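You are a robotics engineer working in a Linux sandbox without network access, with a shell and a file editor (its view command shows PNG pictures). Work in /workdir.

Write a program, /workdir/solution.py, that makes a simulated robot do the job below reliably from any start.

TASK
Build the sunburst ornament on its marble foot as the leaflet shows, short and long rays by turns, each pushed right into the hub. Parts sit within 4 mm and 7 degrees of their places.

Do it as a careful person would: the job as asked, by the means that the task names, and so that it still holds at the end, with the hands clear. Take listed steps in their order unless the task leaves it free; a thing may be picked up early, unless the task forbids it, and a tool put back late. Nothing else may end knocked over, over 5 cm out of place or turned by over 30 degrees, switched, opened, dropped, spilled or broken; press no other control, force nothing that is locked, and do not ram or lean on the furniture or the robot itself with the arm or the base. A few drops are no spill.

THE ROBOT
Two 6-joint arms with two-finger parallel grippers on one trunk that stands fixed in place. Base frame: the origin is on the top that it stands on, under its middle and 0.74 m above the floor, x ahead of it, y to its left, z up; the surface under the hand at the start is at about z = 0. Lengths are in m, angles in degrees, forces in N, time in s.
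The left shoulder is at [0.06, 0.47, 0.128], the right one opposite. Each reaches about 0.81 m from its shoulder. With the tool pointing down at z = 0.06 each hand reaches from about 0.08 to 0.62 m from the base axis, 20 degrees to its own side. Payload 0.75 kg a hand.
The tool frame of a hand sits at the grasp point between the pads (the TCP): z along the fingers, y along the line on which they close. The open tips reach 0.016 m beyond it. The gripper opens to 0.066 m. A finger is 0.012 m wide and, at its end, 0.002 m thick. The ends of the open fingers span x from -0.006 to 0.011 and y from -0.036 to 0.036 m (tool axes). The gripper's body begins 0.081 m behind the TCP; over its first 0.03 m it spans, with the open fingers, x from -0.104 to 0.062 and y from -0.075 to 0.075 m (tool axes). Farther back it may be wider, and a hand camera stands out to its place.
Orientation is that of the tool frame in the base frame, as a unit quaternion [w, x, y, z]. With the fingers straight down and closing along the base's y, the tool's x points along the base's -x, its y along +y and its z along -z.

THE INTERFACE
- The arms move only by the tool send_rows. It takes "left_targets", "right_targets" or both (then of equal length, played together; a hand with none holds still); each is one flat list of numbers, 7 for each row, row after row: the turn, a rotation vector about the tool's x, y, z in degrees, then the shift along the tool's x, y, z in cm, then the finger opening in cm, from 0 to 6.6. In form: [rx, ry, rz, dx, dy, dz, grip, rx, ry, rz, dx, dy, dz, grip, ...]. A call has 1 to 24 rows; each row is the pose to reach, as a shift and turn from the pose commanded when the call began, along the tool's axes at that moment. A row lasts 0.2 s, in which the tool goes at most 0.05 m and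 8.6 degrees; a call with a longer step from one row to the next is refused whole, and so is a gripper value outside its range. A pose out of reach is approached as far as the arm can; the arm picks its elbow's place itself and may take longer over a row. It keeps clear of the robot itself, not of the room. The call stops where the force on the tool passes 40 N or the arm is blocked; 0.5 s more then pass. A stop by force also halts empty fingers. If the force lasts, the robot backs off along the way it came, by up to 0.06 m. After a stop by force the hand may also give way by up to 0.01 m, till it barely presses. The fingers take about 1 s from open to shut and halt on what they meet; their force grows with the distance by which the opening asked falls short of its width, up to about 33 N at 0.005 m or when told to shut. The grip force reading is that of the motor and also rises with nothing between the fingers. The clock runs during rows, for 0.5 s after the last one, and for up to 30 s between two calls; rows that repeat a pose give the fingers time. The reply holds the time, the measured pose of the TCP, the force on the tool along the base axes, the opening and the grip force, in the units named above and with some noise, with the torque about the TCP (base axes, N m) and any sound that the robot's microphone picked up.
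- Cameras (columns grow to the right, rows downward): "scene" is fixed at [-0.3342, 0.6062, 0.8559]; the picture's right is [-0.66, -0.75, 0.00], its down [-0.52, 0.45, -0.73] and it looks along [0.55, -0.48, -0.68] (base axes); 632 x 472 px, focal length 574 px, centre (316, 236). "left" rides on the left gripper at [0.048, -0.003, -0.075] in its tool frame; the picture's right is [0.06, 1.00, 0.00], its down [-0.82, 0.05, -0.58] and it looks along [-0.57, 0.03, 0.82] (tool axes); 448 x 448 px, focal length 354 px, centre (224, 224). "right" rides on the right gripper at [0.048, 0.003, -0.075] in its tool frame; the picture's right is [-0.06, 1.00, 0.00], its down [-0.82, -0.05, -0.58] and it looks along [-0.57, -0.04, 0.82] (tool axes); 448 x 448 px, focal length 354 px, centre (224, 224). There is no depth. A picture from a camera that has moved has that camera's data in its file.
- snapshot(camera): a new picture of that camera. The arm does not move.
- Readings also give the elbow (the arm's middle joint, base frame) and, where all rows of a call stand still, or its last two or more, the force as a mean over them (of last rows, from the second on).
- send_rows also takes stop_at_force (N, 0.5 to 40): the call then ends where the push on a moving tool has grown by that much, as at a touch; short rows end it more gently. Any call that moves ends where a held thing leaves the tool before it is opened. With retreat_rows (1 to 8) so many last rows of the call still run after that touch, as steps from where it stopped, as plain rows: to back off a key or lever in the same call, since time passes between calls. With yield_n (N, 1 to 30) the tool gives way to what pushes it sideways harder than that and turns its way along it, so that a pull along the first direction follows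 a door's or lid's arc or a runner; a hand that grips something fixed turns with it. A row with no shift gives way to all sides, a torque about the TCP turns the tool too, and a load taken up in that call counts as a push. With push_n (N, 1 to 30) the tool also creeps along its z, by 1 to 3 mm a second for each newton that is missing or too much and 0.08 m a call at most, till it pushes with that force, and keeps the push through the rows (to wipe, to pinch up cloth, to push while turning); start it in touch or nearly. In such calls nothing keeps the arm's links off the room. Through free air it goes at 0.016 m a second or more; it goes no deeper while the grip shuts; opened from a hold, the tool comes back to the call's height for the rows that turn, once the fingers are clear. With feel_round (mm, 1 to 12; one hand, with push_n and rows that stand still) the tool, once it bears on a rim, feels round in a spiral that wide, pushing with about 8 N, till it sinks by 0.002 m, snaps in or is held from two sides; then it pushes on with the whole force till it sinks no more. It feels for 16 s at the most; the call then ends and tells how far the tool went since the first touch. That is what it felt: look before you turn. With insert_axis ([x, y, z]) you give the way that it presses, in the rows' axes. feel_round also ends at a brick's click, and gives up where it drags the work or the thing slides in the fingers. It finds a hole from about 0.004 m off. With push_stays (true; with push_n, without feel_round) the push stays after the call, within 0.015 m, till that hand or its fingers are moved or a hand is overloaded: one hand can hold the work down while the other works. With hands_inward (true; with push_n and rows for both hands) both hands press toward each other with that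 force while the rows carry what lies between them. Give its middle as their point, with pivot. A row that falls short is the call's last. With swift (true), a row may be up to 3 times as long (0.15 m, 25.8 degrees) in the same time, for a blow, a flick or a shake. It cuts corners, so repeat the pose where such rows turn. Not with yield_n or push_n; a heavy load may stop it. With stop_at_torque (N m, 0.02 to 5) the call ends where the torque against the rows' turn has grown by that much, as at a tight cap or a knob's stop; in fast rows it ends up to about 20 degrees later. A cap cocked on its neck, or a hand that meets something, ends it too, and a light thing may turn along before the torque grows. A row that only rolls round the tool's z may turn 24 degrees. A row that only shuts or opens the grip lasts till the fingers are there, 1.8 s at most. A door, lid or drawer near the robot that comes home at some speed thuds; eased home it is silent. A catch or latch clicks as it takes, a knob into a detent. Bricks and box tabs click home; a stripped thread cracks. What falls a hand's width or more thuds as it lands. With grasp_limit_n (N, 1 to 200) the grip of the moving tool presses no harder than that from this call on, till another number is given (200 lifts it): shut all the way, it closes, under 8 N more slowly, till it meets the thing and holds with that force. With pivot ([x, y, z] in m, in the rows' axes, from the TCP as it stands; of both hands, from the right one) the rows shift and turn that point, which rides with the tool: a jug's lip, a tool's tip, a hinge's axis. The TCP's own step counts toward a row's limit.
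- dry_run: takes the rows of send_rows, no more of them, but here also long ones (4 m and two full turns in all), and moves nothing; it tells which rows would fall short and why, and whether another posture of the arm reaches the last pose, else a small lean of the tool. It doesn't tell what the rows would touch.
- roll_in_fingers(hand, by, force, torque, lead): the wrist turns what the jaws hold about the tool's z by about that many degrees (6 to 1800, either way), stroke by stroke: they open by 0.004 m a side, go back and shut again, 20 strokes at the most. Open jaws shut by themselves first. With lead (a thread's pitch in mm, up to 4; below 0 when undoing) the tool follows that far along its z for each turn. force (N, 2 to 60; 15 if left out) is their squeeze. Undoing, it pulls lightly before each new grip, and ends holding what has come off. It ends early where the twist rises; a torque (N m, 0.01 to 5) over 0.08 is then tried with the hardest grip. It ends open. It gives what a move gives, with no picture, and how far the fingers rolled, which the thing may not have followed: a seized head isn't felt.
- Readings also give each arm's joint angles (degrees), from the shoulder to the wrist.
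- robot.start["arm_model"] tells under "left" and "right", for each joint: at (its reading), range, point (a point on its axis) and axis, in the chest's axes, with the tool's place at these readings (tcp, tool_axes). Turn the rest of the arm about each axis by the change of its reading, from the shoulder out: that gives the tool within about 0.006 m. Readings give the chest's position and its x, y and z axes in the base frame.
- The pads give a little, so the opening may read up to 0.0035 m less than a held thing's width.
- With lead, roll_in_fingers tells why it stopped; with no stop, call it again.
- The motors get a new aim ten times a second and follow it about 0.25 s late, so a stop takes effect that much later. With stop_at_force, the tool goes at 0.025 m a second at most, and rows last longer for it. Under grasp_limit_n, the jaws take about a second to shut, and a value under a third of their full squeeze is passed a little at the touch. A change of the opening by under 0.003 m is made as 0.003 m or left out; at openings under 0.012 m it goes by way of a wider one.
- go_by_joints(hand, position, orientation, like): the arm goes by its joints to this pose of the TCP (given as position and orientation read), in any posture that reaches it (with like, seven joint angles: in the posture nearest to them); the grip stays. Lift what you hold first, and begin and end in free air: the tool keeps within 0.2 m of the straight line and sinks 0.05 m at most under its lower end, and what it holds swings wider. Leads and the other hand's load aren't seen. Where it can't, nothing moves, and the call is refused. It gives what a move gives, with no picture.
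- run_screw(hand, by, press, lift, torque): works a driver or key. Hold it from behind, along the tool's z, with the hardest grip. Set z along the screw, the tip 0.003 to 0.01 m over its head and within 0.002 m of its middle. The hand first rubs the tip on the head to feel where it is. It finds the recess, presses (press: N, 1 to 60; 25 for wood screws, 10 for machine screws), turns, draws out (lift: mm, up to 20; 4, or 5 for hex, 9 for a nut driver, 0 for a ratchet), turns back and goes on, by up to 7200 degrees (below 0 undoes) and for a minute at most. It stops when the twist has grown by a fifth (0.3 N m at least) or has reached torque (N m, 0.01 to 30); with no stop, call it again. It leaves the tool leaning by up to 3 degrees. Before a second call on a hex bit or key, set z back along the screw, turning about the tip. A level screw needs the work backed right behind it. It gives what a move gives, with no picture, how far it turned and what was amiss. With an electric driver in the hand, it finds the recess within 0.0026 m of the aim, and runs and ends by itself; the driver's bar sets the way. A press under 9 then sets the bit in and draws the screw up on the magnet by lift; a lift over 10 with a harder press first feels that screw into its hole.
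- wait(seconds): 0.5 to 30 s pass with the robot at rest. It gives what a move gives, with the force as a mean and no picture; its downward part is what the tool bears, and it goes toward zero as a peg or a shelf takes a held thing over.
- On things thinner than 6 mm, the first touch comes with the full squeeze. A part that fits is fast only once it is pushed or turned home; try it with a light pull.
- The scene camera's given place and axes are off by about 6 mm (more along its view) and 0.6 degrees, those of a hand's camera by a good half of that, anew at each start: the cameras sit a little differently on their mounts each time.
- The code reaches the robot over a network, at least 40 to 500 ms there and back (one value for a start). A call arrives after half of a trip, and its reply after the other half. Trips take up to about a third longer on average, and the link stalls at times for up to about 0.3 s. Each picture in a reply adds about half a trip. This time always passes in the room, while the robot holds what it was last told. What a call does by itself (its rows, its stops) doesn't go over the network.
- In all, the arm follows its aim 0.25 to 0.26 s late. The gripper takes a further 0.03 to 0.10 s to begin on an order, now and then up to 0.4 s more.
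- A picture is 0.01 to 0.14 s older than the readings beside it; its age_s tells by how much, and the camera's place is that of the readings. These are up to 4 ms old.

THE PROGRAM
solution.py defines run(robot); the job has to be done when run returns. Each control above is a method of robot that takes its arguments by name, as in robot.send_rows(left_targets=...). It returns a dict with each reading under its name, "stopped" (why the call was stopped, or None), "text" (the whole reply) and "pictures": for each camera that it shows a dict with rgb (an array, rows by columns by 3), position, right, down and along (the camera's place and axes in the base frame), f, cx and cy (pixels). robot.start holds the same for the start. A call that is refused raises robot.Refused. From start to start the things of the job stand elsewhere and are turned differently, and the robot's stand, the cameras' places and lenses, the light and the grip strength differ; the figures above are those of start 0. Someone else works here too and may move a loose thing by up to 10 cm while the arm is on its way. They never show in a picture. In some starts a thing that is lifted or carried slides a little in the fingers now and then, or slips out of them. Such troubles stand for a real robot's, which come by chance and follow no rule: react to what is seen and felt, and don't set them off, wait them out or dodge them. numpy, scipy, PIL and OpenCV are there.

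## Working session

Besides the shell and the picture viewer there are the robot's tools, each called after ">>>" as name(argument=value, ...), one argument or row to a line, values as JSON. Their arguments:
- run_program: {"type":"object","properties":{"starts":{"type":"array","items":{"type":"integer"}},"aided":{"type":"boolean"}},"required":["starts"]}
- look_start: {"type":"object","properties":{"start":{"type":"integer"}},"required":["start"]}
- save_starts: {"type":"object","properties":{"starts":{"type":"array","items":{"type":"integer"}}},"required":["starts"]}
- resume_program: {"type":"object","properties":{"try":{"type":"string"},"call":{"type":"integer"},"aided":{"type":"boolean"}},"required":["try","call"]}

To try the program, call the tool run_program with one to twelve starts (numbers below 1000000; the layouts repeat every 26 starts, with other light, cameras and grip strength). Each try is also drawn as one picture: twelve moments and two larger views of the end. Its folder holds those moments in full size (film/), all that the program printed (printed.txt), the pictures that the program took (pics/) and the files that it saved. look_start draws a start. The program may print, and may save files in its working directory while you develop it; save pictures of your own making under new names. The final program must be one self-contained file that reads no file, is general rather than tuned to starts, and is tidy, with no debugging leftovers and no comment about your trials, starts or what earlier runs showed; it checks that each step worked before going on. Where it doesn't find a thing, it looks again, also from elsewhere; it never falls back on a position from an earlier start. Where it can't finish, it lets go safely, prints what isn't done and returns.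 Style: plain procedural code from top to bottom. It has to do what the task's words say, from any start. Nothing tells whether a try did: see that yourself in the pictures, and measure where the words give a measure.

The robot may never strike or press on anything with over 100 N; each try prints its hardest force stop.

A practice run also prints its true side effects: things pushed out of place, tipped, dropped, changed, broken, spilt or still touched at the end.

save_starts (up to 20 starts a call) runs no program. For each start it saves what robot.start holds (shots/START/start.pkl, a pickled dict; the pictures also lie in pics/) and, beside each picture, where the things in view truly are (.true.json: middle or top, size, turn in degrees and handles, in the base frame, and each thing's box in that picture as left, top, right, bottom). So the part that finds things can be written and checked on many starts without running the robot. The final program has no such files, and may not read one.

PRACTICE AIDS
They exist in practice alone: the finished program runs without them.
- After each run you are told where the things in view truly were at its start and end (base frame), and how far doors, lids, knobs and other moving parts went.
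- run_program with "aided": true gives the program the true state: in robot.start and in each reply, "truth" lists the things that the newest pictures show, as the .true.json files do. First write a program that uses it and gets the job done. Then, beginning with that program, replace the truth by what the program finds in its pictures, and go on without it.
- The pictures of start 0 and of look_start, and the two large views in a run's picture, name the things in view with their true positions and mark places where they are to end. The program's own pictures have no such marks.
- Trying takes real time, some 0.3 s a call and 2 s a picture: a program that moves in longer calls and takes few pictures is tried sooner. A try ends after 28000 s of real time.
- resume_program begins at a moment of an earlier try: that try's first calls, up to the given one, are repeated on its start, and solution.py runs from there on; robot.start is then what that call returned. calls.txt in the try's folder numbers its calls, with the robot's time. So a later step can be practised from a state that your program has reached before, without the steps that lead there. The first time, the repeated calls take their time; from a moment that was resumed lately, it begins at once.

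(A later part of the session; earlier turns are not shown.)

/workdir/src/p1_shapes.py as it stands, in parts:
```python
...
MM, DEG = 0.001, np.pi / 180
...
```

```bash
cd /workdir && sed -n '330,640p' runs/018_start10/printed.txt | grep -v " pic " | cut -c1-170 | head -170
```

```text
[292 t576 r1006]    seen  [ 0.19  0.84 24.11] tilt 0.1 +-0.18
[293 t580 r1009]    mouth [-0.32 -0.11 16.65] (entry 22) tilt 0.1 +-0.17 F [-4.4, 6.5, 0.4] off [-0.03  0.05 -0.12  0.02  0.07  0.  ] w 11.5
[294 t580 r1012]    seen  [-0.32 -0.11 16.64] tilt 0.1 +-0.17
[295 t583 r1017]    mouth [0.51 0.07 6.99] (entry 22) tilt 0.1 +-0.16 F [-5.2, 6.5, 0.3] off [-0.02  0.09 -0.01  0.03 -0.01  0.03] w 11.5
[296 t584 r1020]    mouth [ 0.1   0.04 -0.11] (entry 22) tilt 0.1 +-0.16 F [-6.2, 12.9, 4.2] off [-0.35  0.39 -0.32 -0.23 -0.26 -0.27] w 11.5
[297 t584 r1023]    seen  [ 0.02 -0.14  0.32] tilt 0.4 +-0.75
[298 t588 r1031] grip left 26 -> 25.5 mm 0.1 N
[301 t590 r1039]    seen  [-0.1  -0.33 -0.02] tilt 2.8 +-0.36
[301 t590 r1039] FITTED short ray 2 hub [-0.1  -0.33 -0.02] True
[301 t590 r1039] CHECKPOINT fitted short ray 2
[301 t590 r1041] PICK long ray 1 right
[302 t598 r1046] grip right 31 -> 30.7 mm 0.1 N
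[305 t605 r1053] go close_on right [ 56. -21. 127.   5.  55. -21.] cost 1.5 best 1.5 of 484
[309 t613 r1064] creep 3 calls; miss [ 0.2   0.13 -0.47] rot [ 0.15 -0.06 -0.04]
[311 t616 r1069] grip right 0 -> 11.8 mm 22.9 N
[313 t618 r1074]   in hand pad [ 0.13 -0.11 99.12] lean -20 roll 1 w 11.8
[313 t618 r1074] INSERT long ray 1 right
[315 t624 r1081]    mouth [-0.16  2.13 41.79] (entry 22) tilt 0.2 +-0.95 F [-4.3, -9.6, -3.8] off [ 0.17 -0.08  0.05 -0.06  0.07  0.19] w 11.5
[315 t624 r1081] go insert right [  64.   -7.  118.   72.   40. -128.] cost 0.5 best 0.5 of 24
[318 t630 r1092] grip left 66 -> 65.5 mm 0.0 N
[318 t630 r1092] go move_to_view left [ -59.  -19.  123.  -46.   42. -157.] cost 3.3 best 3.3 of 102
[320 t630 r1098]    seen  [-1.4   2.8  42.58] tilt 0.3 +-0.23
[321 t635 r1101]    mouth [ 0.44  0.92 25.01] (entry 22) tilt 0.2 +-0.22 F [-3.9, -9.1, -2.2] off [ 0.09  0.02 -0.13 -0.15  0.05  0.4 ] w 11.5
[322 t637 r1104]    mouth [ 1.19  0.79 25.1 ] (entry 22) tilt 0.2 +-0.22 F [-2.8, -9.4, -0.9] off [ 0.25 -0.07  0.05  0.25 -0.36  0.  ] w 11.5
[323 t639 r1107]    mouth [ 0.37  0.31 25.02] (entry 22) tilt 0.2 +-0.22 F [-3.7, -10.2, -0.9] off [ 0.08 -0.07  0.22  0.54 -0.23 -0.32] w 11.5
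[323 t639 r1107] creep 3 calls; miss [ 0.44  0.07 -0.18] rot [-0.23  0.09 -0.16]
[325 t639 r1113]    seen  [-0.36  0.63 25.18] tilt 0.0 +-0.17
[326 t644 r1117]    mouth [-2.37  0.91 16.31] (entry 22) tilt 0.5 +-0.17 F [-1.9, -6.9, 0.5] off [-0.14  0.01 -0.05 -0.75  0.49  0.59] w 11.5
[327 t644 r1120]    seen  [-0.47  0.46 17.05] tilt 2.4 +-0.58
[328 t647 r1128]    mouth [-0.5   0.47  6.55] (entry 22) tilt 0.3 +-0.58 F [-3.6, -10.4, -1.3] off [-0.13  0.   -0.07 -0.18  0.37  0.26] w 11.5
[329 t648 r1133]    mouth [-3.6   1.2  -0.46] (entry 22) tilt 0.5 +-0.58 F [-3.5, -14.6, 2.1] off [ 0.06  0.36  0.02 -0.32  0.18  0.04] w 11.5
[330 t648 r1136]    seen  [-1.76  1.13  0.58] tilt 2.4 +-0.69
[331 t652 r1146] grip right 26 -> 25.5 mm 0.1 N
[334 t654 r1158]    seen  [-0.42  0.86  2.12] tilt 12.9 +-2.27
[334 t654 r1158] FITTED long ray 1 hub [-0.42  0.86  2.12] False
[334 t654 r1158] CHECKPOINT fitted long ray 1
[334 t654 r1160] PICK long ray 0 right
[337 t664 r1169] grip right 31 -> 30.7 mm 0.0 N
[337 t664 r1169] go close_on right [ 46.  -5. 112.  20.  67. -84.] cost 3.5 best 3.5 of 632
[341 t672 r1179] creep 3 calls; miss [-0.58 -0.24 -0.23] rot [ 0.   -0.17 -0.28]
[343 t675 r1183] grip right 0 -> 11.5 mm 22.8 N
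[345 t677 r1188]   in hand pad [ 0.05 -0.28 99.9 ] lean -21 roll 0 w 11.5
[345 t677 r1189] INSERT long ray 0 right
[347 t682 r1195]    mouth [ 1.56 -0.54 41.95] (entry 22) tilt 0.1 +-1.07 F [1.1, 0.3, 5.6] off [ 0.1   0.13 -0.38 -0.68 -0.05  0.68] w 11.5
[347 t682 r1195] go insert right [ 71. -10. 117.  61.  26. -79.] cost 2.2 best 2.2 of 5
[349 t686 r1202] go move_to_view left [ -45.   19.   92.  -60.   93. -166.] cost 3.2 best 3.2 of 103
[351 t686 r1208]    seen  [ 6.97  0.25 42.4 ] tilt 0.3 +-1.82
[353 t695 r1227] go move_to_view left [-74. -27. 134. -35.  23. -81.] cost 4.4 best 4.4 of 91
[355 t695 r1236]    seen  [ 7.16 -0.04 40.9 ] tilt 0.1 +-0.85
[357 t703 r1255] go move_to_view left [-44.  -1. 117. -71.  73. -97.] cost 6.5 best 6.5 of 92
[359 t703 r1262]    seen  [ 9.87  0.02 41.52] tilt 1.7 +-1.51
[361 t708 r1274] go move_to_view left [ -44.   32.   91.  -75.  106. -125.] cost 7.7 best 7.7 of 94
[363 t708 r1282]    seen  [ 7.06 -0.33 37.03] tilt 1.2 +-0.41
[364 t712 r1290]    mouth [ 1.51  0.69 24.66] (entry 22) tilt 0.3 +-0.35 F [-4.6, -9.2, -2.3] off [-0.04  0.04 -0.07  0.64  0.15 -0.53] w 11.5
[365 t714 r1294]    mouth [ 1.38 -0.3  24.49] (entry 22) tilt 0.2 +-0.35 F [-3.1, -9.4, -1.2] off [-0.06  0.   -0.08  0.35  0.03 -0.33] w 11.5
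[366 t716 r1297]    mouth [ 0.01  0.59 25.59] (entry 22) tilt 0.1 +-0.36 F [-2.5, -10.4, -1.2] off [ 0.2   0.    0.16  0.35 -0.32 -0.42] w 11.5
[366 t716 r1297] creep 3 calls; miss [-0.06 -0.56 -0.61] rot [-0.09  0.06  0.13]
[368 t716 r1302]    seen  [-0.39  0.85 25.36] tilt 0.1 +-0.30
[369 t720 r1307]    mouth [ 0.5   0.14 24.69] (entry 22) tilt 0.1 +-0.29 F [-3.1, -9.6, -1.2] off [ 0.02 -0.04  0.02  0.17 -0.04 -0.11] w 11.5
[369 t720 r1307] creep 1 calls; miss [0.59 0.01 0.09] rot [-0.03  0.1  -0.02]
[371 t720 r1312]    seen  [ 0.04  0.51 31.15] tilt 0.4 +-0.33
[372 t725 r1317]    mouth [-1.07 -0.17 25.29] (entry 22) tilt 0.4 +-0.30 F [-2.9, -9.6, -1.2] off [ 0.02  0.06 -0.23 -1.    0.14  1.07] w 11.5
[373 t727 r1323]    mouth [-5.02 -0.14 26.13] (entry 22) tilt 0.7 +-0.31 F [-0.5, -5.2, -0.8] off [-0.18 -0.02  0.3  -0.68  0.26  0.89] w 11.5
[374 t729 r1328]    mouth [ 1.35  0.34 24.93] (entry 22) tilt 0.3 +-0.30 F [-2.7, -9.8, -1.4] off [ 0.05 -0.01  0.12  0.82 -0.23 -0.41] w 11.5
[375 t731 r1334]    mouth [-0.8   0.49 24.56] (entry 22) tilt 0.2 +-0.30 F [-3.8, -9.7, -3.4] off [ 0.01 -0.1  -0.   -0.46  0.16  0.32] w 11.5
[375 t731 r1334] creep 4 calls; miss [-0.33 -0.79  0.58] rot [ 0.15 -0.14  0.12]
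[377 t731 r1341]    seen  [-6.39 -0.77 25.52] tilt 7.5 +-2.01
the long ray can't be lined up
[377 t731 r1341] TROUBLE Failed("the long ray can't be lined up") lost set()
[377 t731 r1341] CHECKPOINT recovered
[377 t731 r1341] INSERT long ray 0 right
[379 t738 r1354]    mouth [ 2.75  2.79 41.29] (entry 22) tilt 0.3 +-2.03 F [-2.6, -9.5, -4.5] off [ 0.17 -0.09 -0.11  0.47  0.    0.42] w 11.5
[379 t738 r1354] go insert right [  66.    1.   95.   38.   62. -153.] cost 1.7 best 1.7 of 16
[381 t739 r1359] go move_to_view left [ -44.   32.   91.  -74.  104. -138.] cost 3.6 best 3.6 of 74
[383 t739 r1366]    seen  [ 0.64  6.38 40.69] tilt 5.5 +-0.46
[385 t748 r1385] go move_to_view left [-51.  13.  90. -50.  97. -24.] cost 5.1 best 5.1 of 36
[387 t748 r1394]    seen  [ 0.51  5.92 36.02] tilt 6.2 +-1.32
[389 t756 r1414] go move_to_view left [-73. -33. 133. -34.  33. -64.] cost 7.1 best 7.1 of 41
[391 t756 r1422]    seen  [ 0.57  5.48 35.12] tilt 6.1 +-0.19
[392 t761 r1433]    mouth [ 0.59  4.44 24.62] (entry 22) tilt 0.5 +-0.18 F [-2.7, -10.5, -3.7] off [ 0.43  0.04 -0.28 -0.16  0.38  0.58] w 11.5
[393 t763 r1439]    mouth [ 2.56  2.41 25.3 ] (entry 22) tilt 0.4 +-0.18 F [-2.4, -10.5, -3.4] off [ 0.27  0.06 -0.18  0.25 -0.12 -0.03] w 11.5
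[394 t765 r1444]    mouth [ 2.27  1.39 25.47] (entry 22) tilt 0.4 +-0.18 F [-1.7, -10.9, -3.8] off [ 0.21  0.04 -0.09  0.14 -0.24 -0.52] w 11.5
[395 t767 r1449]    mouth [ 0.58  1.94 24.17] (entry 22) tilt 0.3 +-0.18 F [-3.0, -11.2, -4.2] off [ 0.11 -0.07 -0.09  0.05  0.26  0.08] w 11.5
[395 t767 r1449] creep 4 calls; miss [1.76 1.28 0.21] rot [-0.06  0.24  0.05]
[397 t767 r1457]    seen  [ 3.21  5.02 25.66] tilt 2.9 +-0.21
[398 t772 r1468]    mouth [-1.67 -6.67 24.99] (entry 22) tilt 0.7 +-0.21 F [-3.2, -10.2, -3.9] off [-0.63 -0.05  0.13 -0.22 -0.01  0.41] w 11.5
[399 t774 r1474]    mouth [-0.06 -3.89 24.6 ] (entry 22) tilt 0.4 +-0.21 F [-2.0, -10.6, -3.7] off [-0.4  -0.16  0.23  0.1  -0.22  0.02] w 11.5
[400 t776 r1480]    mouth [-0.35 -1.24 24.68] (entry 22) tilt 0.2 +-0.21 F [-3.6, -10.9, -3.8] off [-0.06 -0.04 -0.05 -0.29  0.1   0.04] w 11.5
[401 t778 r1484]    mouth [-0.59 -0.67 26.27] (entry 22) tilt 0.1 +-0.21 F [-3.1, -10.7, -3.8] off [-0.04  0.21 -0.09 -0.05 -0.02 -0.05] w 11.5
[401 t778 r1484] creep 4 calls; miss [-0.82 -0.82 -1.03] rot [ 0.12  0.   -0.01]
[403 t778 r1491]    seen  [-6.42 -2.09 22.34] tilt 5.9 +-0.24
[404 t784 r1501]    mouth [-2.15 -3.02 25.46] (entry 22) tilt 0.4 +-0.24 F [-4.5, -9.6, -2.6] off [-0.26  0.06  0.12 -0.19 -0.07  0.14] w 11.5
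[405 t786 r1507]    mouth [ 0.28 -1.32 24.55] (entry 22) tilt 0.0 +-0.24 F [-4.8, -10.1, -4.3] off [-0.27  0.05 -0.09  0.22  0.2  -0.07] w 11.5
[406 t788 r1513]    mouth [ 0.91 -0.6  25.02] (entry 22) tilt 0.4 +-0.24 F [-5.0, -11.2, -3.6] off [ 0.13 -0.15  0.12 -0.1  -0.42  0.33] w 11.5
[407 t790 r1519]    mouth [ 1.56  0.16 24.99] (entry 22) tilt 0.3 +-0.24 F [-4.7, -11.4, -3.3] off [ 0.09 -0.04 -0.05  0.02 -0.17 -0.26] w 11.5
[407 t790 r1519] creep 4 calls; miss [-0.49  1.48  0.21] rot [-0.11 -0.16  0.36]
[409 t790 r1526]    seen  [ 3.72 -3.54 26.01] tilt 4.6 +-0.29
[412 t800 r1546] go move_to_view left [ -40.   -2.  138.  -98.   67. -133.] cost 8.1 best 8.1 of 93
[414 t800 r1553]    seen  [ 1.99 -3.14 25.8 ] tilt 4.7 +-0.18
the long ray can't be lined up
[414 t800 r1553] TROUBLE Failed("the long ray can't be lined up") lost set()
[414 t800 r1553] CHECKPOINT recovered
[414 t800 r1553] INSERT long ray 0 right
[416 t806 r1566]    mouth [ 1.14 -2.54 40.43] (entry 22) tilt 0.3 +-0.21 F [2.4, 12.0, 0.4] off [-0.37 -0.09 -0.12 -0.06  0.2  -0.05] w 11.5
[416 t806 r1566] go insert right [  64.   -9.  124.   91.   34. -116.] cost 1.6 best 1.6 of 9
[418 t810 r1576] go move_to_view left [ -44.   28.   93.  -72.  101. -130.] cost 3.2 best 3.2 of 102
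[420 t810 r1584]    seen  [ 1.36 -2.3  40.99] tilt 1.2 +-0.43
[421 t814 r1592]    mouth [-1.53 -1.56 25.72] (entry 22) tilt 0.2 +-0.43 F [-3.9, -8.1, 0.0] off [-0.18  0.15 -0.03 -0.23  0.02  0.03] w 11.5
[422 t816 r1598]    mouth [-0.84 -0.54 24.84] (entry 22) tilt 0.0 +-0.43 F [-4.2, -7.7, 0.4] off [-0.21  0.03  0.02 -0.23  0.28 -0.27] w 11.5
[423 t818 r1605]    mouth [-0.87  0.01 25.2 ] (entry 22) tilt 0.3 +-0.43 F [-5.1, -7.8, 0.7] off [ 0.23 -0.18  0.42  0.76 -0.5  -0.48] w 11.5
[424 t820 r1611]    mouth [ 0.66 -0.73 24.91] (entry 22) tilt 0.1 +-0.43 F [-3.0, -8.6, -0.6] off [-0.19  0.14 -0.16 -0.02  0.28  0.02] w 11.5
[424 t820 r1611] creep 4 calls; miss [ 0.4   0.9  -0.09] rot [ 0.06  0.13 -0.06]
[426 t820 r1619]    seen  [ 0.48 -0.24 25.16] tilt 0.4 +-0.42
[427 t824 r1626]    mouth [-2.6   1.59 20.02] (entry 22) tilt 0.3 +-0.42 F [-3.6, -11.9, 2.7] off [ 0.25  0.48  0.07  0.31 -0.06 -0.49] w 11.5
[428 t825 r1631]    mouth [ 2.54 -2.65 31.37] (entry 22) tilt 0.2 +-0.43 F [3.5, 11.8, -1.4] off [-0.25  0.16 -0.45 -0.09  0.11  0.23] w 11.5
[430 t831 r1650] go move_to_view left [-74.  -0.  88. -14.  81. -78.] cost 4.0 best 4.0 of 87
[432 t831 r1657]    seen  [ 0.93 -4.64 33.  ] tilt 1.6 +-1.82
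[434 t837 r1672] go move_to_view left [-47.  17.  90. -56. 102.  -8.] cost 6.0 best 6.0 of 104
[436 t837 r1678]    seen  [ 0.   -5.36 34.56] tilt 2.6 +-0.28
[437 t842 r1686]    mouth [ 1.81 -3.65 24.07] (entry 22) tilt 0.3 +-0.28 F [-4.3, -10.3, -0.9] off [-0.32  0.07 -0.43 -0.46  0.02  0.37] w 11.5
[438 t844 r1692]    mouth [ 1.14 -2.58 24.11] (entry 22) tilt 0.4 +-0.28 F [-2.6, -7.0, -0.4] off [-0.4   0.05 -0.01  0.62  0.31 -0.64] w 11.5
[439 t845 r1697]    mouth [-0.32 -2.71 24.61] (entry 22) tilt 0.7 +-0.28 F [-5.4, -12.0, -1.3] off [ 0.08 -0.15 -0.13 -0.67 -0.68  0.46] w 11.5
[440 t847 r1703]    mouth [ 0.39 -1.93 24.35] (entry 22) tilt 0.3 +-0.28 F [-5.6, -9.9, -0.2] off [-0.14 -0.07  0.07  0.33 -0.1  -0.43] w 11.8
[440 t847 r1703] creep 4 calls; miss [0.15 1.97 0.62] rot [-0.3   0.09  0.1 ]
[442 t847 r1710]    seen  [ 2.07 -4.89 24.07] tilt 1.0 +-0.62
[444 t855 r1725] go move_to_view left [ -46.   36.   84.  -73.  109. -136.] cost 7.3 best 7.3 of 90
[446 t855 r1732]    seen  [ 1.3  -5.1  23.59] tilt 0.9 +-0.27
[447 t859 r1740]    mouth [ 0.89 10.07 27.27] (entry 22) tilt 1.1 +-0.27 F [-3.4, -10.2, -1.3] off [ 0.93  0.08 -0.07 -0.39  0.23  0.87] w 11.5
[448 t861 r1746]    mouth [ 1.42  6.82 26.18] (entry 22) tilt 1.0 +-0.27 F [-3.3, -7.8, -0.3] off [ 0.43  0.11  0.07  0.56  0.56 -0.19] w 11.5
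[449 t863 r1752]    mouth [ 1.23  3.14 25.25] (entry 22) tilt 0.2 +-0.27 F [-3.1, -9.7, -1.3] off [ 0.43 -0.11  0.12  0.39 -0.16 -0.38] w 11.5
[450 t865 r1756]    mouth [ 0.5   1.44 25.25] (entry 22) tilt 0.1 +-0.27 F [-2.8, -9.5, -2.1] off [ 0.33 -0.08 -0.03 -0.15 -0.38  0.7 ] w 11.5
[450 t865 r1756] creep 4 calls; miss [ 0.72 -1.28 -0.49] rot [-0.05 -0.09 -0.38]
[452 t865 r1762]    seen  [-4.33  1.46 29.48] tilt 0.9 +-1.96
[454 t874 r1773] go move_to_view left [-74. -16. 110. -18.  55. -92.] cost 8.5 best 8.5 of 83
[456 t874 r1778]    seen  [-6.    2.13 29.19] tilt 1.8 +-0.21
[457 t878 r1785]    mouth [-2.12  1.46 26.78] (entry 22) tilt 0.3 +-0.21 F [-1.9, -10.8, 0.9] off [-0.06  0.31  0.2   0.55  0.45 -0.8 ] w 11.5
[458 t880 r1793]    mouth [-2.24  1.08 26.07] (entry 22) tilt 0.4 +-0.21 F [-1.6, -11.4, 0.8] off [ 0.26 -0.    0.15 -0.27 -0.37  0.28] w 11.5
[459 t882 r1798]    mouth [-1.03 -0.19 25.46] (entry 22) tilt 0.3 +-0.21 F [-1.3, -11.5, 1.1] off [ 0.07  0.01 -0.06 -0.54 -0.23  0.49] w 11.5
[460 t884 r1804]    mouth [-1.04 -0.44 25.37] (entry 22) tilt 0.3 +-0.21 F [-2.3, -12.6, 2.2] off [-0.14  0.1  -0.18 -0.95  0.15  0.57] w 11.5
[460 t884 r1804] creep 4 calls; miss [-1.18  0.18  0.02] rot [ 0.19 -0.25  0.26]
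[462 t884 r1811]    seen  [ 2.51  7.24 22.69] tilt 3.7 +-1.33
the long ray can't be lined up
[462 t884 r1811] TROUBLE Failed("the long ray can't be lined up") lost set()
[462 t884 r1811] CHECKPOINT recovered
[462 t884 r1811] INSERT long ray 0 right
[464 t888 r1819]    mouth [ 0.08 -1.28 42.37] (entry 22) tilt 0.1 +-1.31 F [1.7, 2.4, -6.7] off [-0.19  0.17 -0.23 -0.4   0.14  0.67] w 11.5
[464 t888 r1819] go insert right [ 70. -11. 122.  78.  23. -96.] cost 1.7 best 1.7 of 5
[466 t893 r1826] go move_to_view left [ -57.  -16.  123.  -53.   47. -131.] cost 3.5 best 3.5 of 106
[468 t893 r1832]    seen  [-7.75  0.82 42.23] tilt 3.8 +-0.66
[470 t899 r1839] go move_to_view left [ -49.   30.   81.  -62.  104. -147.] cost 4.5 best 4.5 of 89
[472 t899 r1845]    seen  [-8.94  0.75 42.37] tilt 3.4 +-0.18
[473 t904 r1855]    mouth [ 1.42  0.54 23.79] (entry 22) tilt 0.5 +-0.17 F [-2.4, -9.0, -0.7] off [ 0.11 -0.25  0.34  1.26 -0.03 -1.27] w 11.5
[474 t906 r1861]    mouth [ 1.3   0.58 24.18] (entry 22) tilt 0.1 +-0.17 F [-1.1, -9.4, -0.1] off [ 0.06 -0.12 -0.16 -0.45 -0.02  0.63] w 11.5
[475 t908 r1867]    mouth [ 1.57 -0.36 24.52] (entry 22) tilt 0.1 +-0.17 F [-2.0, -9.0, -0.3] off [-0.03 -0.01 -0.16 -0.03  0.04  0.15] w 11.5
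[476 t910 r1871]    mouth [ 1.68 -0.59 24.42] (entry 22) tilt 0.2 +-0.17 F [-2.3, -10.5, -0.8] off [-0.09 -0.01 -0.18 -0.05  0.1   0.13] w 11.5
[476 t910 r1871] creep 4 calls; miss [1.53 1.08 0.06] rot [-0.06  0.16 -0.02]
[478 t910 r1879]    seen  [-6.24  0.73 25.58] tilt 4.6 +-0.85
[480 t916 r1887] go move_to_view left [ -46.   38.   83.  -75.  111. -129.] cost 6.5 best 6.5 of 75
[482 t916 r1892]    seen  [-6.33  0.05 24.17] tilt 3.9 +-0.18
[484 t923 r1901] go move_to_view left [ -64.  -18.  118.  -33.   44. -161.] cost 8.1 best 8.1 of 84
[486 t923 r1906]    seen  [-8.9   0.23 25.37] tilt 4.2 +-0.49
[487 t928 r1915]    mouth [-2.18  0.39 26.32] (entry 22) tilt 0.3 +-0.49 F [-1.7, -8.6, 0.6] off [-0.21  0.25  0.14  0.41  0.45 -0.82] w 11.5
[488 t930 r1923]    mouth [-1.21  1.21 25.08] (entry 22) tilt 0.1 +-0.49 F [-1.5, -8.6, -1.7] off [ 0.06 -0.05  0.23  0.28  0.07 -0.35] w 11.5
[489 t932 r1929]    mouth [-0.42  0.48 24.93] (entry 22) tilt 0.1 +-0.49 F [-0.7, -8.1, -0.2] off [-0.04 -0.02  0.14  0.4   0.15 -0.53] w 11.5
[489 t932 r1929] creep 3 calls; miss [-0.25 -0.57  0.13] rot [0.09 0.08 0.09]
[491 t932 r1937]    seen  [-5.52  0.65 25.46] tilt 2.8 +-1.48
the long ray can't be lined up
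[491 t932 r1937] TROUBLE Failed("the long ray can't be lined up") lost set()
[491 t932 r1937] CHECKPOINT recovered
[491 t932 r1937] INSERT long ray 0 right
```

View /workdir/runs/018_start10/film.png

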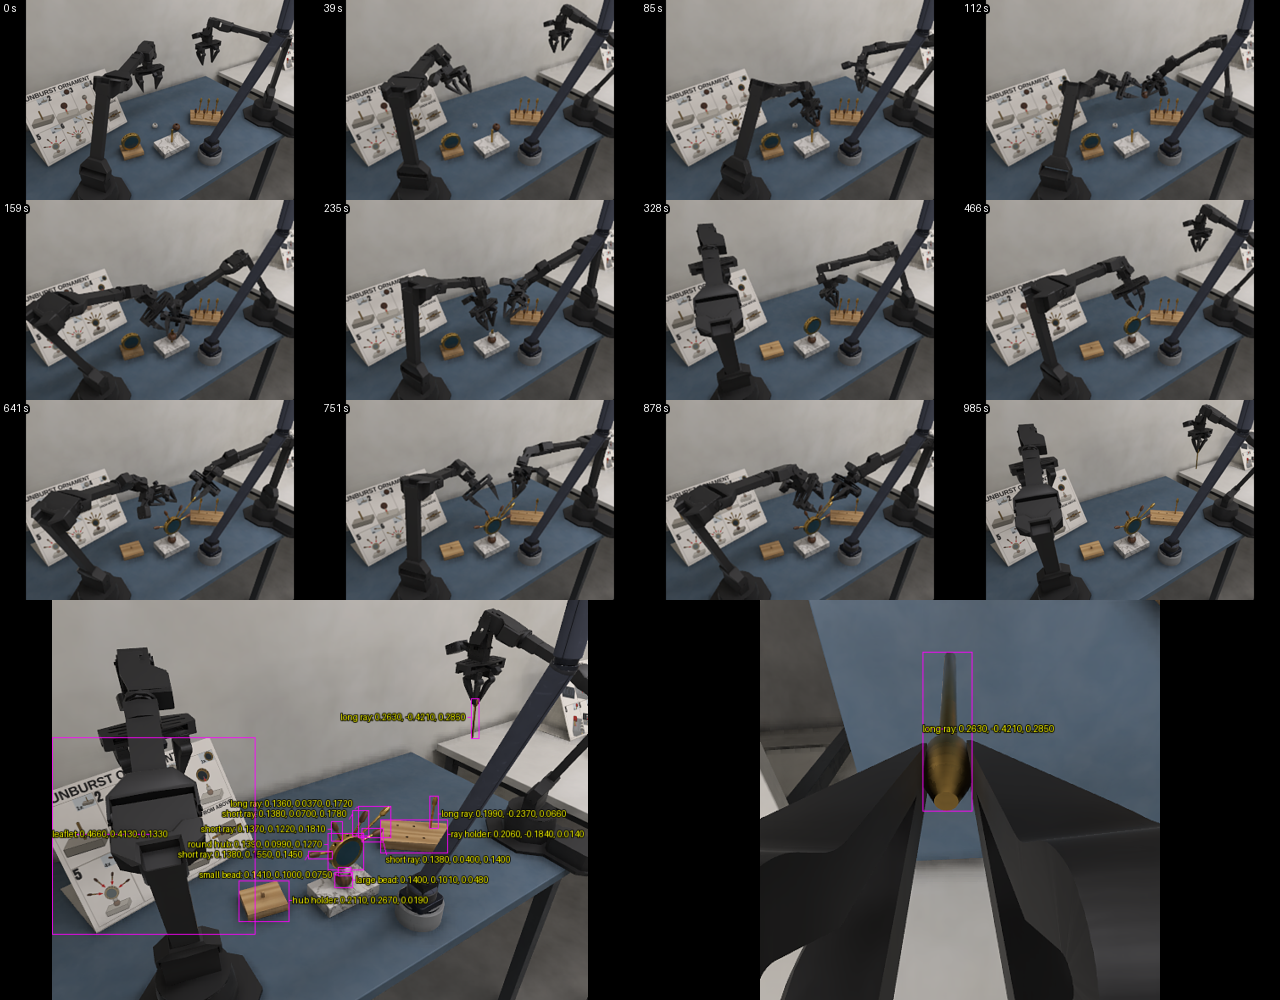

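```bash
cd /workdir && grep -v " pic " runs/018_start1/printed.txt | sed -n '24,110p' | cut -c1-175
```

```text
[28 t54 r79] CHECKPOINT survey
[28 t54 r80] PICK large bead left
[29 t61 r87] grip left 56 -> 56.1 mm 0.0 N
[31 t65 r92] go close_on left [-51.  27.  90. -32.  68. -73.] cost 4.2 best 4.2 of 887
[35 t72 r102] creep 3 calls; miss [-0.6   0.71  0.12] rot [-0.32  0.04  0.25]
[37 t75 r106] grip left 0 -> 36.3 mm 33.3 N
[39 t76 r111]   in hand pad [ 1.23 -0.55 -1.44] lean 30 roll 0 w 36.3
[39 t76 r111] INSERT large bead left
[41 t80 r117]    mouth [-1.83 -0.85 92.99] (entry 73) tilt 0.3 +-0.52 F [5.1, -13.4, -0.7] off [ 0.12  0.23 -0.25 -0.31 -0.14 -0.06] w 36.3
[41 t80 r117] go insert left [-68.  21.  82. -31.  75. -90.] cost 3.8 best 3.8 of 20
[43 t85 r125] go move_to_view right [ 66.  -2. 144. 131.  43. -80.] cost 4.2 best 4.2 of 9
[45 t85 r130]    seen  [-2.14 -0.85 94.64] tilt 0.3 +-0.29
[46 t90 r134]    mouth [-0.35  0.07 76.56] (entry 73) tilt 0.0 +-0.26 F [0.0, -1.5, 4.0] off [-0.04  0.09 -0.05  0.02 -0.05 -0.02] w 36.3
[46 t90 r134] creep 1 calls; miss [ 0.08  0.28 -0.6 ] rot [0.01 0.03 0.  ]
[48 t90 r139]    seen  [-0.52 -0.14 76.87] tilt 0.2 +-0.23
[49 t93 r142]    mouth [-0.31  0.3  66.77] (entry 73) tilt 0.2 +-0.22 F [0.7, -1.6, 5.4] off [ 0.02 -0.05  0.01 -0.19 -0.    0.09] w 36.3
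[50 t93 r144]    seen  [ 0.95  0.2  67.29] tilt 0.1 +-1.57
[51 t95 r147]    mouth [ 0.55  0.01 57.34] (entry 73) tilt 0.2 +-1.57 F [0.6, -2.2, 4.6] off [ 0.05  0.08 -0.09 -0.01  0.27  0.06] w 36.3
[52 t97 r149]    mouth [ 0.85  0.42 47.55] (entry 73) tilt 0.3 +-1.57 F [1.0, -2.9, 4.3] off [ 0.03  0.08 -0.04 -0.02  0.31  0.08] w 36.3
[53 t98 r152]    mouth [ 0.57  0.21 37.4 ] (entry 73) tilt 0.2 +-1.57 F [-0.4, -3.1, 5.3] off [ 0.04  0.12 -0.14  0.01  0.35  0.09] w 36.3
[54 t100 r154]    mouth [ 0.6   0.03 26.67] (entry 73) tilt 0.2 +-1.57 F [0.6, -2.3, 4.8] off [ 0.05  0.04 -0.15  0.03  0.39  0.06] w 36.3
[55 t101 r156]    mouth [ 0.71  0.18 17.37] (entry 73) tilt 0.2 +-1.57 F [0.4, -3.2, 6.2] off [ 0.03  0.12 -0.14  0.07  0.37  0.09] w 36.3
[56 t103 r158]    mouth [0.54 0.06 7.53] (entry 73) tilt 0.2 +-1.57 F [1.0, -2.9, 4.7] off [ 0.04  0.17 -0.19  0.07  0.37  0.18] w 36.3
[57 t104 r161]    mouth [0.85 0.01 1.37] (entry 73) tilt 0.5 +-1.57 F [0.7, -0.1, 11.4] off [-0.07  0.54 -0.1   0.32  0.03  0.15] w 36.3
[58 t104 r163]    seen  [-0.34  0.04  1.3 ] tilt 2.7 +-0.85
[59 t107 r166] grip left 50 -> 50.4 mm 0.0 N
[62 t109 r172]    seen  [-0.33 -0.43  0.82] tilt 2.0 +-0.29
[62 t109 r172] FITTED large bead foot [-0.33 -0.43  0.82] True
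[62 t109 r172] CHECKPOINT fitted large bead
[62 t109 r174] PICK small bead left
[63 t114 r178] grip left 46 -> 46.4 mm 0.0 N
[66 t125 r191] go close_on left [-61.  10. 138. -35.  79. 158.] cost 4.9 best 4.9 of 13
[69 t130 r199] creep 2 calls; miss [ 0.44  0.06 -0.69] rot [-0.2   0.16 -0.01]
[71 t132 r204] grip left 0 -> 26.4 mm 33.0 N
[73 t134 r209]   in hand pad [-0.98  1.12 -0.54] lean -53 roll 0 w 26.4
[73 t134 r209] INSERT small bead left
[75 t138 r216]    mouth [-0.26 -3.34 58.12] (entry 41) tilt 0.6 +-0.94 F [-4.7, 9.9, 0.6] off [ 0.46 -0.27  0.03 -0.44 -0.02  0.29] w 26.4
[75 t138 r216] go insert left [-60.  20.  95. -58.  70. 107.] cost 2.3 best 2.3 of 17
[77 t141 r220] go move_to_view right [ 71. -12. 135.  86.  22.  -8.] cost 4.3 best 4.3 of 49
[79 t141 r224]    seen  [ 1.12 -0.98 57.84] tilt 1.6 +-1.05
[81 t146 r232] go move_to_view right [ 44.  34. 105.  80.  99. -51.] cost 7.1 best 7.1 of 14
[83 t146 r237]    seen  [ 1.39 -0.77 57.86] tilt 1.7 +-0.64
the right arm finds no way there
[83 t146 r237] TROUBLE Failed('the right arm finds no way there') lost set()
[83 t146 r237] CHECKPOINT recovered
[83 t146 r237] INSERT small bead left
[85 t149 r241]    mouth [ 0.35 -0.65 59.79] (entry 41) tilt 0.6 +-0.64 F [3.3, -6.6, -5.6] off [ 0.23 -0.14  0.18 -0.46  0.09 -0.29] w 26.4
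[85 t149 r241] go insert left [-60.  20.  95. -57.  70. 109.] cost 2.2 best 2.2 of 17
[87 t157 r255] go move_to_view right [ 71.  -2. 109.  26.  50.  20.] cost 4.0 best 4.0 of 31
[89 t157 r260]    seen  [ 1.92  0.84 61.49] tilt 1.7 +-0.28
[90 t160 r264]    mouth [-0.97 -0.57 41.78] (entry 41) tilt 0.4 +-0.28 F [0.8, -1.2, 5.0] off [ 0.06 -0.4   0.31 -0.5  -0.49 -0.06] w 26.4
[91 t162 r267]    mouth [-0.92 -0.52 42.4 ] (entry 41) tilt 0.5 +-0.28 F [-0.1, 0.1, 4.5] off [ 0.05 -0.19  0.07 -0.32 -0.2   0.35] w 26.4
[92 t164 r271]    mouth [-0.69 -0.79 44.16] (entry 41) tilt 0.2 +-0.28 F [-0.1, -0.4, 4.2] off [ 0.12  0.28 -0.33 -0.12  0.3   0.04] w 26.4
[93 t166 r274]    mouth [ 0.54 -0.22 44.55] (entry 41) tilt 0.3 +-0.28 F [2.4, -1.4, 5.4] off [ 0.04  0.09 -0.13  0.2   0.23 -0.28] w 26.4
[93 t166 r274] creep 4 calls; miss [-0.57  0.31  0.18] rot [-0.22 -0.1   0.19]
[95 t166 r279]    seen  [ 0.68  0.84 43.99] tilt 0.2 +-0.20
[96 t169 r284]    mouth [ 0.05  0.52 44.26] (entry 41) tilt 0.3 +-0.20 F [0.5, -2.1, 5.1] off [-0.11 -0.25  0.33 -0.02 -0.43  0.19] w 26.4
[96 t169 r284] creep 1 calls; miss [ 0.19  0.34 -0.34] rot [ 0.27 -0.14 -0.18]
[98 t169 r289]    seen  [ 0.25  2.02 43.82] tilt 0.3 +-0.18
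[99 t173 r293]    mouth [ 0.46 -0.   45.24] (entry 41) tilt 0.2 +-0.18 F [0.8, -1.1, 5.2] off [-0.03  0.08 -0.04  0.25  0.05  0.02] w 26.4
[99 t173 r293] creep 1 calls; miss [-0.98  0.39 -0.4 ] rot [-0.17 -0.2  -0.09]
[101 t173 r298]    seen  [ 0.81  1.26 44.13] tilt 0.1 +-0.16
[102 t176 r302]    mouth [ 0.65  0.75 43.71] (entry 41) tilt 0.3 +-0.16 F [1.0, -1.2, 4.5] off [-0.08 -0.15  0.06  0.17  0.06 -0.39] w 26.4
[103 t178 r305]    mouth [-0.69  0.3  43.44] (entry 41) tilt 0.3 +-0.16 F [2.1, -1.4, 4.4] off [-0.01 -0.05  0.08 -0.33 -0.11  0.07] w 26.4
[104 t180 r309]    mouth [-0.83  0.14 43.8 ] (entry 41) tilt 0.3 +-0.16 F [1.1, -1.0, 5.0] off [ 0.01  0.14 -0.16 -0.23  0.14  0.3 ] w 26.4
[105 t182 r312]    mouth [ 0.35 -0.41 44.7 ] (entry 41) tilt 0.1 +-0.16 F [0.8, -1.5, 3.6] off [ 0.03 -0.04  0.1   0.09 -0.12 -0.04] w 26.4
[105 t182 r312] creep 4 calls; miss [-0.72  0.06  0.13] rot [ 0.07 -0.13  0.06]
[107 t182 r316]    seen  [ 0.77  0.79 43.86] tilt 0.1 +-0.15
[108 t186 r321]    mouth [-0.26 -0.49 43.99] (entry 41) tilt 0.3 +-0.15 F [-0.3, -1.5, 4.6] off [ 0.    0.19 -0.44  0.34  0.32 -0.48] w 26.4
[108 t186 r321] creep 1 calls; miss [ 0.01 -0.51  0.32] rot [-0.25 -0.15  0.16]
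[110 t186 r326]    seen  [ 0.13  1.06 42.83] tilt 0.3 +-0.14
[111 t189 r330]    mouth [ 0.73 -0.33 43.88] (entry 41) tilt 0.1 +-0.14 F [1.2, -1.0, 3.5] off [ 0.08 -0.04 -0.04  0.15  0.22  0.17] w 26.4
[112 t191 r333]    mouth [-0.05  0.07 44.57] (entry 41) tilt 0.0 +-0.14 F [-0.3, -1.6, 4.0] off [-0.01  0.05  0.01 -0.03 -0.02  0.04] w 26.4
[112 t191 r333] creep 2 calls; miss [-0.24  0.01 -0.29] rot [-0.01  0.01  0.01]
[114 t191 r338]    seen  [ 0.32  1.61 43.81] tilt 0.2 +-0.13
[115 t194 r342]    mouth [-0.28  0.6  43.56] (entry 41) tilt 0.0 +-0.13 F [-0.7, -0.9, 3.1] off [-0.11 -0.19  0.15 -0.04 -0.26 -0.21] w 26.4
[116 t196 r345]    mouth [ 0.43 -0.44 44.3 ] (entry 41) tilt 0.1 +-0.13 F [1.3, -1.2, 4.1] off [ 0.11  0.08 -0.08  0.02  0.23  0.19] w 26.4
[116 t196 r345] creep 2 calls; miss [-0.44  0.09  0.43] rot [-0.14  0.06 -0.12]
the small bead can't be lined up
[116 t196 r345] TROUBLE Failed("the small bead can't be lined up") lost set()
[116 t196 r345] CHECKPOINT recovered
[116 t196 r345] INSERT small bead left
[118 t198 r349]    mouth [ 0.4   0.63 58.65] (entry 41) tilt 0.4 +-0.13 F [0.4, -1.7, -7.2] off [ 0.05 -0.32  0.17 -0.3   0.12  0.16] w 26.4
[118 t198 r349] go insert left [-61.  19.  95. -57.  70. 108.] cost 2.2 best 2.2 of 17
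[120 t200 r353] go move_to_view right [ 72.  -8. 128.  61.  23.  10.] cost 3.6 best 3.6 of 40
[122 t200 r358]    seen  [ 1.33  2.28 59.62] tilt 0.7 +-1.02
[124 t206 r366] go move_to_view right [ 46.  22. 115.  81.  83. -71.] cost 7.0 best 7.0 of 15
```

```bash
cd /workdir && grep -E "^\[(9[3-9]|10[0-1]) " runs/018_start1/printed.txt | cut -c1-220; cat tmp/mont.py; python3 tmp/mont.py 2 0.6 0 runs/018_start1/o0097.jpg runs/018_start1/o0098.jpg runs/018_start10/o0333.jpg runs/018_start10/o0334.jpg; cat > tmp/a1.py <<'E'
from load import *
run='/workdir/runs/018_start1'
raw=pickle.load(open(run+'/raw.pkl','rb')); log=pickle.load(open(run+'/log.pkl','rb'))
L={l[0]:l for l in log}
for n,h,m,a in raw:
    for d in (1,2):
        if n-d in L and L[n-d][1]==h:
            print(n,h,(a[h]['read']-L[n-d][3])/DEG, 'off',(L[n-d][7]-L[n-d][3])/DEG); break
E
cd tmp && python3 a1.py | head -50
```

```text
[93 t166 r274]    mouth [ 0.54 -0.22 44.55] (entry 41) tilt 0.3 +-0.28 F [2.4, -1.4, 5.4] off [ 0.04  0.09 -0.13  0.2   0.23 -0.28] w 26.4
[93 t166 r274] creep 4 calls; miss [-0.57  0.31  0.18] rot [-0.22 -0.1   0.19]
[94 t166 r277] pic 94 right foot:0.84/6 largebead:0.76/1 smallbead:0.73/11 smallbead:0.76/0
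[95 t166 r279] pic 95 left foot:0.86/15 smallbead:0.55/1 smallbead:0.56/0 smallbead:0.44/0
[95 t166 r279]    seen  [ 0.68  0.84 43.99] tilt 0.2 +-0.20
[96 t169 r284]    mouth [ 0.05  0.52 44.26] (entry 41) tilt 0.3 +-0.20 F [0.5, -2.1, 5.1] off [-0.11 -0.25  0.33 -0.02 -0.43  0.19] w 26.4
[96 t169 r284] creep 1 calls; miss [ 0.19  0.34 -0.34] rot [ 0.27 -0.14 -0.18]
[97 t169 r286] pic 97 right foot:0.87/2 largebead:0.79/2 smallbead:0.73/4 smallbead:0.74/0
[98 t169 r289] pic 98 left foot:0.86/8 smallbead:0.54/1 smallbead:0.54/0 smallbead:0.53/0
[98 t169 r289]    seen  [ 0.25  2.02 43.82] tilt 0.3 +-0.18
[99 t173 r293]    mouth [ 0.46 -0.   45.24] (entry 41) tilt 0.2 +-0.18 F [0.8, -1.1, 5.2] off [-0.03  0.08 -0.04  0.25  0.05  0.02] w 26.4
[99 t173 r293] creep 1 calls; miss [-0.98  0.39 -0.4 ] rot [-0.17 -0.2  -0.09]
[100 t173 r295] pic 100 right foot:0.87/2 largebead:0.79/1 smallbead:0.71/10 smallbead:0.76/0
[101 t173 r298] pic 101 left foot:0.84/12 smallbead:0.55/1 smallbead:0.57/0 smallbead:0.51/0
[101 t173 r298]    seen  [ 0.81  1.26 44.13] tilt 0.1 +-0.16
import sys
from PIL import Image,ImageDraw
def mont(fs,out,cols=3,scale=1,rot=False):
    ims=[Image.open(f).convert('RGB') if isinstance(f,str) else Image.fromarray(f) for f in fs]
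    if rot: ims=[i.rotate(180) for i in ims]
    ims=[i.resize((int(i.width*scale),int(i.height*scale)),Image.BICUBIC) for i in ims]
    w=max(i.width for i in ims);h=max(i.height for i in ims)
    cols=min(cols,len(ims))
    W=Image.new('RGB',(w*cols,h*((len(ims)+cols-1)//cols)))
    for k,i in enumerate(ims):
        ImageDraw.Draw(i).text((3,3),str(k),fill=(255,0,0)); W.paste(i,(w*(k%cols),h*(k//cols)))
    W.save(out)
if __name__=='__main__':
    mont(sys.argv[4:],'tmp/m.png',int(sys.argv[1]),float(sys.argv[2]),int(sys.argv[3]))
8 left [ 0.278  0.065 -0.14   0.122 -0.001  0.372] off [-0.07  -0.115  0.224 -0.113  0.116 -0.098]
11 left [ 0.134  0.229 -0.235  0.08  -0.062  0.177] off [-0.357  0.116 -0.222  0.102  0.043 -0.454]
15 left [-0.494  0.117 -0.087  0.238 -0.119 -0.247] off [ 0.043  0.113  0.102  0.08  -0.236  0.3  ]
18 left [-0.061  0.26  -0.298 -0.068 -0.045  0.007] off [-0.052  0.292 -0.234 -0.205  0.198 -0.058]
22 right [-0.1    0.005 -0.019  0.002  0.048 -0.098] off [-0.354 -0.077  0.144  0.283  0.074 -0.268]
25 right [-0.023  0.054 -0.089 -0.011  0.082  0.011] off [-0.171 -0.004  0.052  0.566  0.229  0.029]
28 right [ 0.007 -0.037  0.046 -0.023  0.061 -0.107] off [-0.087 -0.165  0.046  0.287 -0.001 -0.017]
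32 left [-0.051 -0.039  0.007 -0.088 -0.014  0.026] off [-0.045  0.104 -0.099 -0.201 -0.236 -0.095]
36 left [-0.013 -0.046 -0.003 -0.082  0.004  0.067] off [-0.074 -0.124  0.114 -0.079 -0.342 -0.278]
39 left [-0.023 -0.142  0.015 -0.041  0.03   0.063] off [ 0.164 -0.141  0.347 -0.45  -0.322  0.208]
44 right [-0.022 -0.041  0.08  -0.112  0.058  0.029] off [ 0.074  0.036 -0.096  0.127  0.154 -0.225]
48 left [-0.01  -0.016 -0.011 -0.022  0.086  0.005] off [-0.036  0.093 -0.046  0.022 -0.05  -0.015]
61 left [-0.063 -0.    -0.095 -0.017  0.108  0.038] off [ 0.038 -0.04  -0.049  0.001  0.114 -0.081]
67 left [ 0.003  0.083 -0.109  0.017 -0.121  0.048] off [ 0.027  0.095  0.106 -0.121  0.456  0.062]
70 left [ 0.117  0.061 -0.079  0.065 -0.142  0.14 ] off [-0.184  0.136 -0.036 -0.026  0.087 -0.029]
73 left [ 0.137  0.093 -0.063  0.024 -0.139  0.149] off [-0.019 -0.268  0.333 -0.312  0.045 -0.215]
78 right [-0.05  -0.062  0.035 -0.198  0.089  0.013] off [ 0.024  0.154  0.037  0.764 -0.364 -0.647]
82 right [-0.072  0.052 -0.021 -0.086  0.091 -0.079] off [ 0.09  -0.122  0.143  0.269  0.026 -0.246]
88 right [-0.    -0.055 -0.02  -0.068  0.107 -0.009] off [ 0.177 -0.293  0.422 -0.015 -0.365 -0.111]
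95 left [ 0.089  0.096 -0.069  0.1   -0.081  0.11 ] off [ 0.041  0.091 -0.134  0.203  0.226 -0.276]
98 left [ 0.108  0.059 -0.041  0.041 -0.156  0.149] off [-0.113 -0.248  0.333 -0.022 -0.431  0.186]
101 left [ 0.062  0.159 -0.119  0.137 -0.137  0.115] off [-0.026  0.084 -0.042  0.249  0.049  0.022]
107 left [ 0.067  0.158 -0.141  0.087 -0.089  0.137] off [ 0.028 -0.04   0.095  0.09  -0.115 -0.036]
110 left [ 0.109  0.215 -0.176  0.105 -0.066  0.123] off [ 0.004  0.186 -0.444  0.335  0.319 -0.48 ]
114 left [ 0.105  0.157 -0.158  0.092 -0.066  0.092] off [-0.006  0.046  0.012 -0.027 -0.018  0.037]
121 right [-0.014 -0.035  0.132  0.295  0.039 -0.338] off [-0.105  0.077  0.258  1.218 -0.302 -1.213]
125 right [-0.043  0.018 -0.082 -0.142  0.101  0.051] off [-0.025 -0.048 -0.049  0.015  0.234  0.088]
131 right [-0.024 -0.037  0.047 -0.026  0.07  -0.129] off [-0.002  0.13  -0.161 -0.234 -0.124  0.203]
136 left [ 0.099  0.111 -0.11   0.105 -0.053  0.118] off [-0.029  0.127  0.042 -0.045 -0.104 -0.066]
140 left [ 0.102  0.102 -0.146  0.166 -0.02   0.067] off [ 0.005 -0.035 -0.111  0.187  0.084 -0.042]
143 left [ 0.097  0.102 -0.118  0.101 -0.077  0.074] off [-0.008  0.088 -0.152  0.214  0.141 -0.139]
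149 left [ 0.098  0.106 -0.142  0.124 -0.077  0.074] off [ 0.043 -0.035 -0.256 -0.085  0.252  0.132]
152 left [ 0.09   0.054 -0.039  0.023 -0.11   0.135] off [-0.068  0.021 -0.071  0.243 -0.085 -0.281]
155 left [ 0.08   0.144 -0.183  0.108 -0.055  0.079] off [-0.053 -0.096  0.201  0.039 -0.29  -0.26 ]
161 right [-0.014 -0.084  0.068 -0.024  0.043 -0.124] off [ 0.002 -0.035  0.013  0.319  0.081 -0.602]
165 left [ 0.073  0.126 -0.129  0.121 -0.097  0.075] off [ 0.096  0.137  0.165 -0.341 -0.123  0.268]
168 left [ 0.101  0.146 -0.135  0.12  -0.074  0.099] off [-0.041  0.154 -0.081  0.087 -0.009 -0.156]
171 left [ 0.13   0.159 -0.17   0.089 -0.012  0.148] off [ 0.045  0.082 -0.17   0.048  0.224  0.243]
174 left [ 0.074  0.116 -0.07   0.041 -0.116  0.162] off [ 0.076 -0.005  0.099 -0.019  0.017  0.176]
178 left [ 0.07   0.105 -0.022  0.111 -0.277  0.143] off [ 0.059 -0.039  0.261 -0.18  -0.17   0.213]
181 left [ 0.055  0.139 -0.141  0.07  -0.062  0.098] off [ 0.009 -0.152  0.236 -0.227 -0.135 -0.001]
188 right [-0.041 -0.061  0.062  0.094  0.081 -0.127] off [-0.077  0.148 -0.199 -0.563  0.027  0.578]
192 left [ 0.072  0.091 -0.117  0.143 -0.062  0.056] off [ 0.016  0.14  -0.362  0.252  0.433 -0.331]
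197 left [ 0.082  0.058 -0.081  0.111 -0.125  0.121] off [-0.038 -0.134  0.167  0.146 -0.262 -0.069]
203 left [ 0.072  0.201 -0.185  0.055 -0.053  0.081] off [ 0.032  0.13  -0.102 -0.23   0.184  0.185]
206 left [ 0.068  0.172 -0.177  0.065 -0.041  0.092] off [ 0.12   0.108 -0.039 -0.141  0.246  0.099]
211 left [ 0.066  0.111 -0.131  0.062 -0.101  0.084] off [-0.027 -0.073  0.043  0.074 -0.035  0.182]
216 left [ 0.069  0.081 -0.097  0.085 -0.085  0.097] off [ 0.043 -0.07  -0.263  0.231  0.392 -0.428]
```

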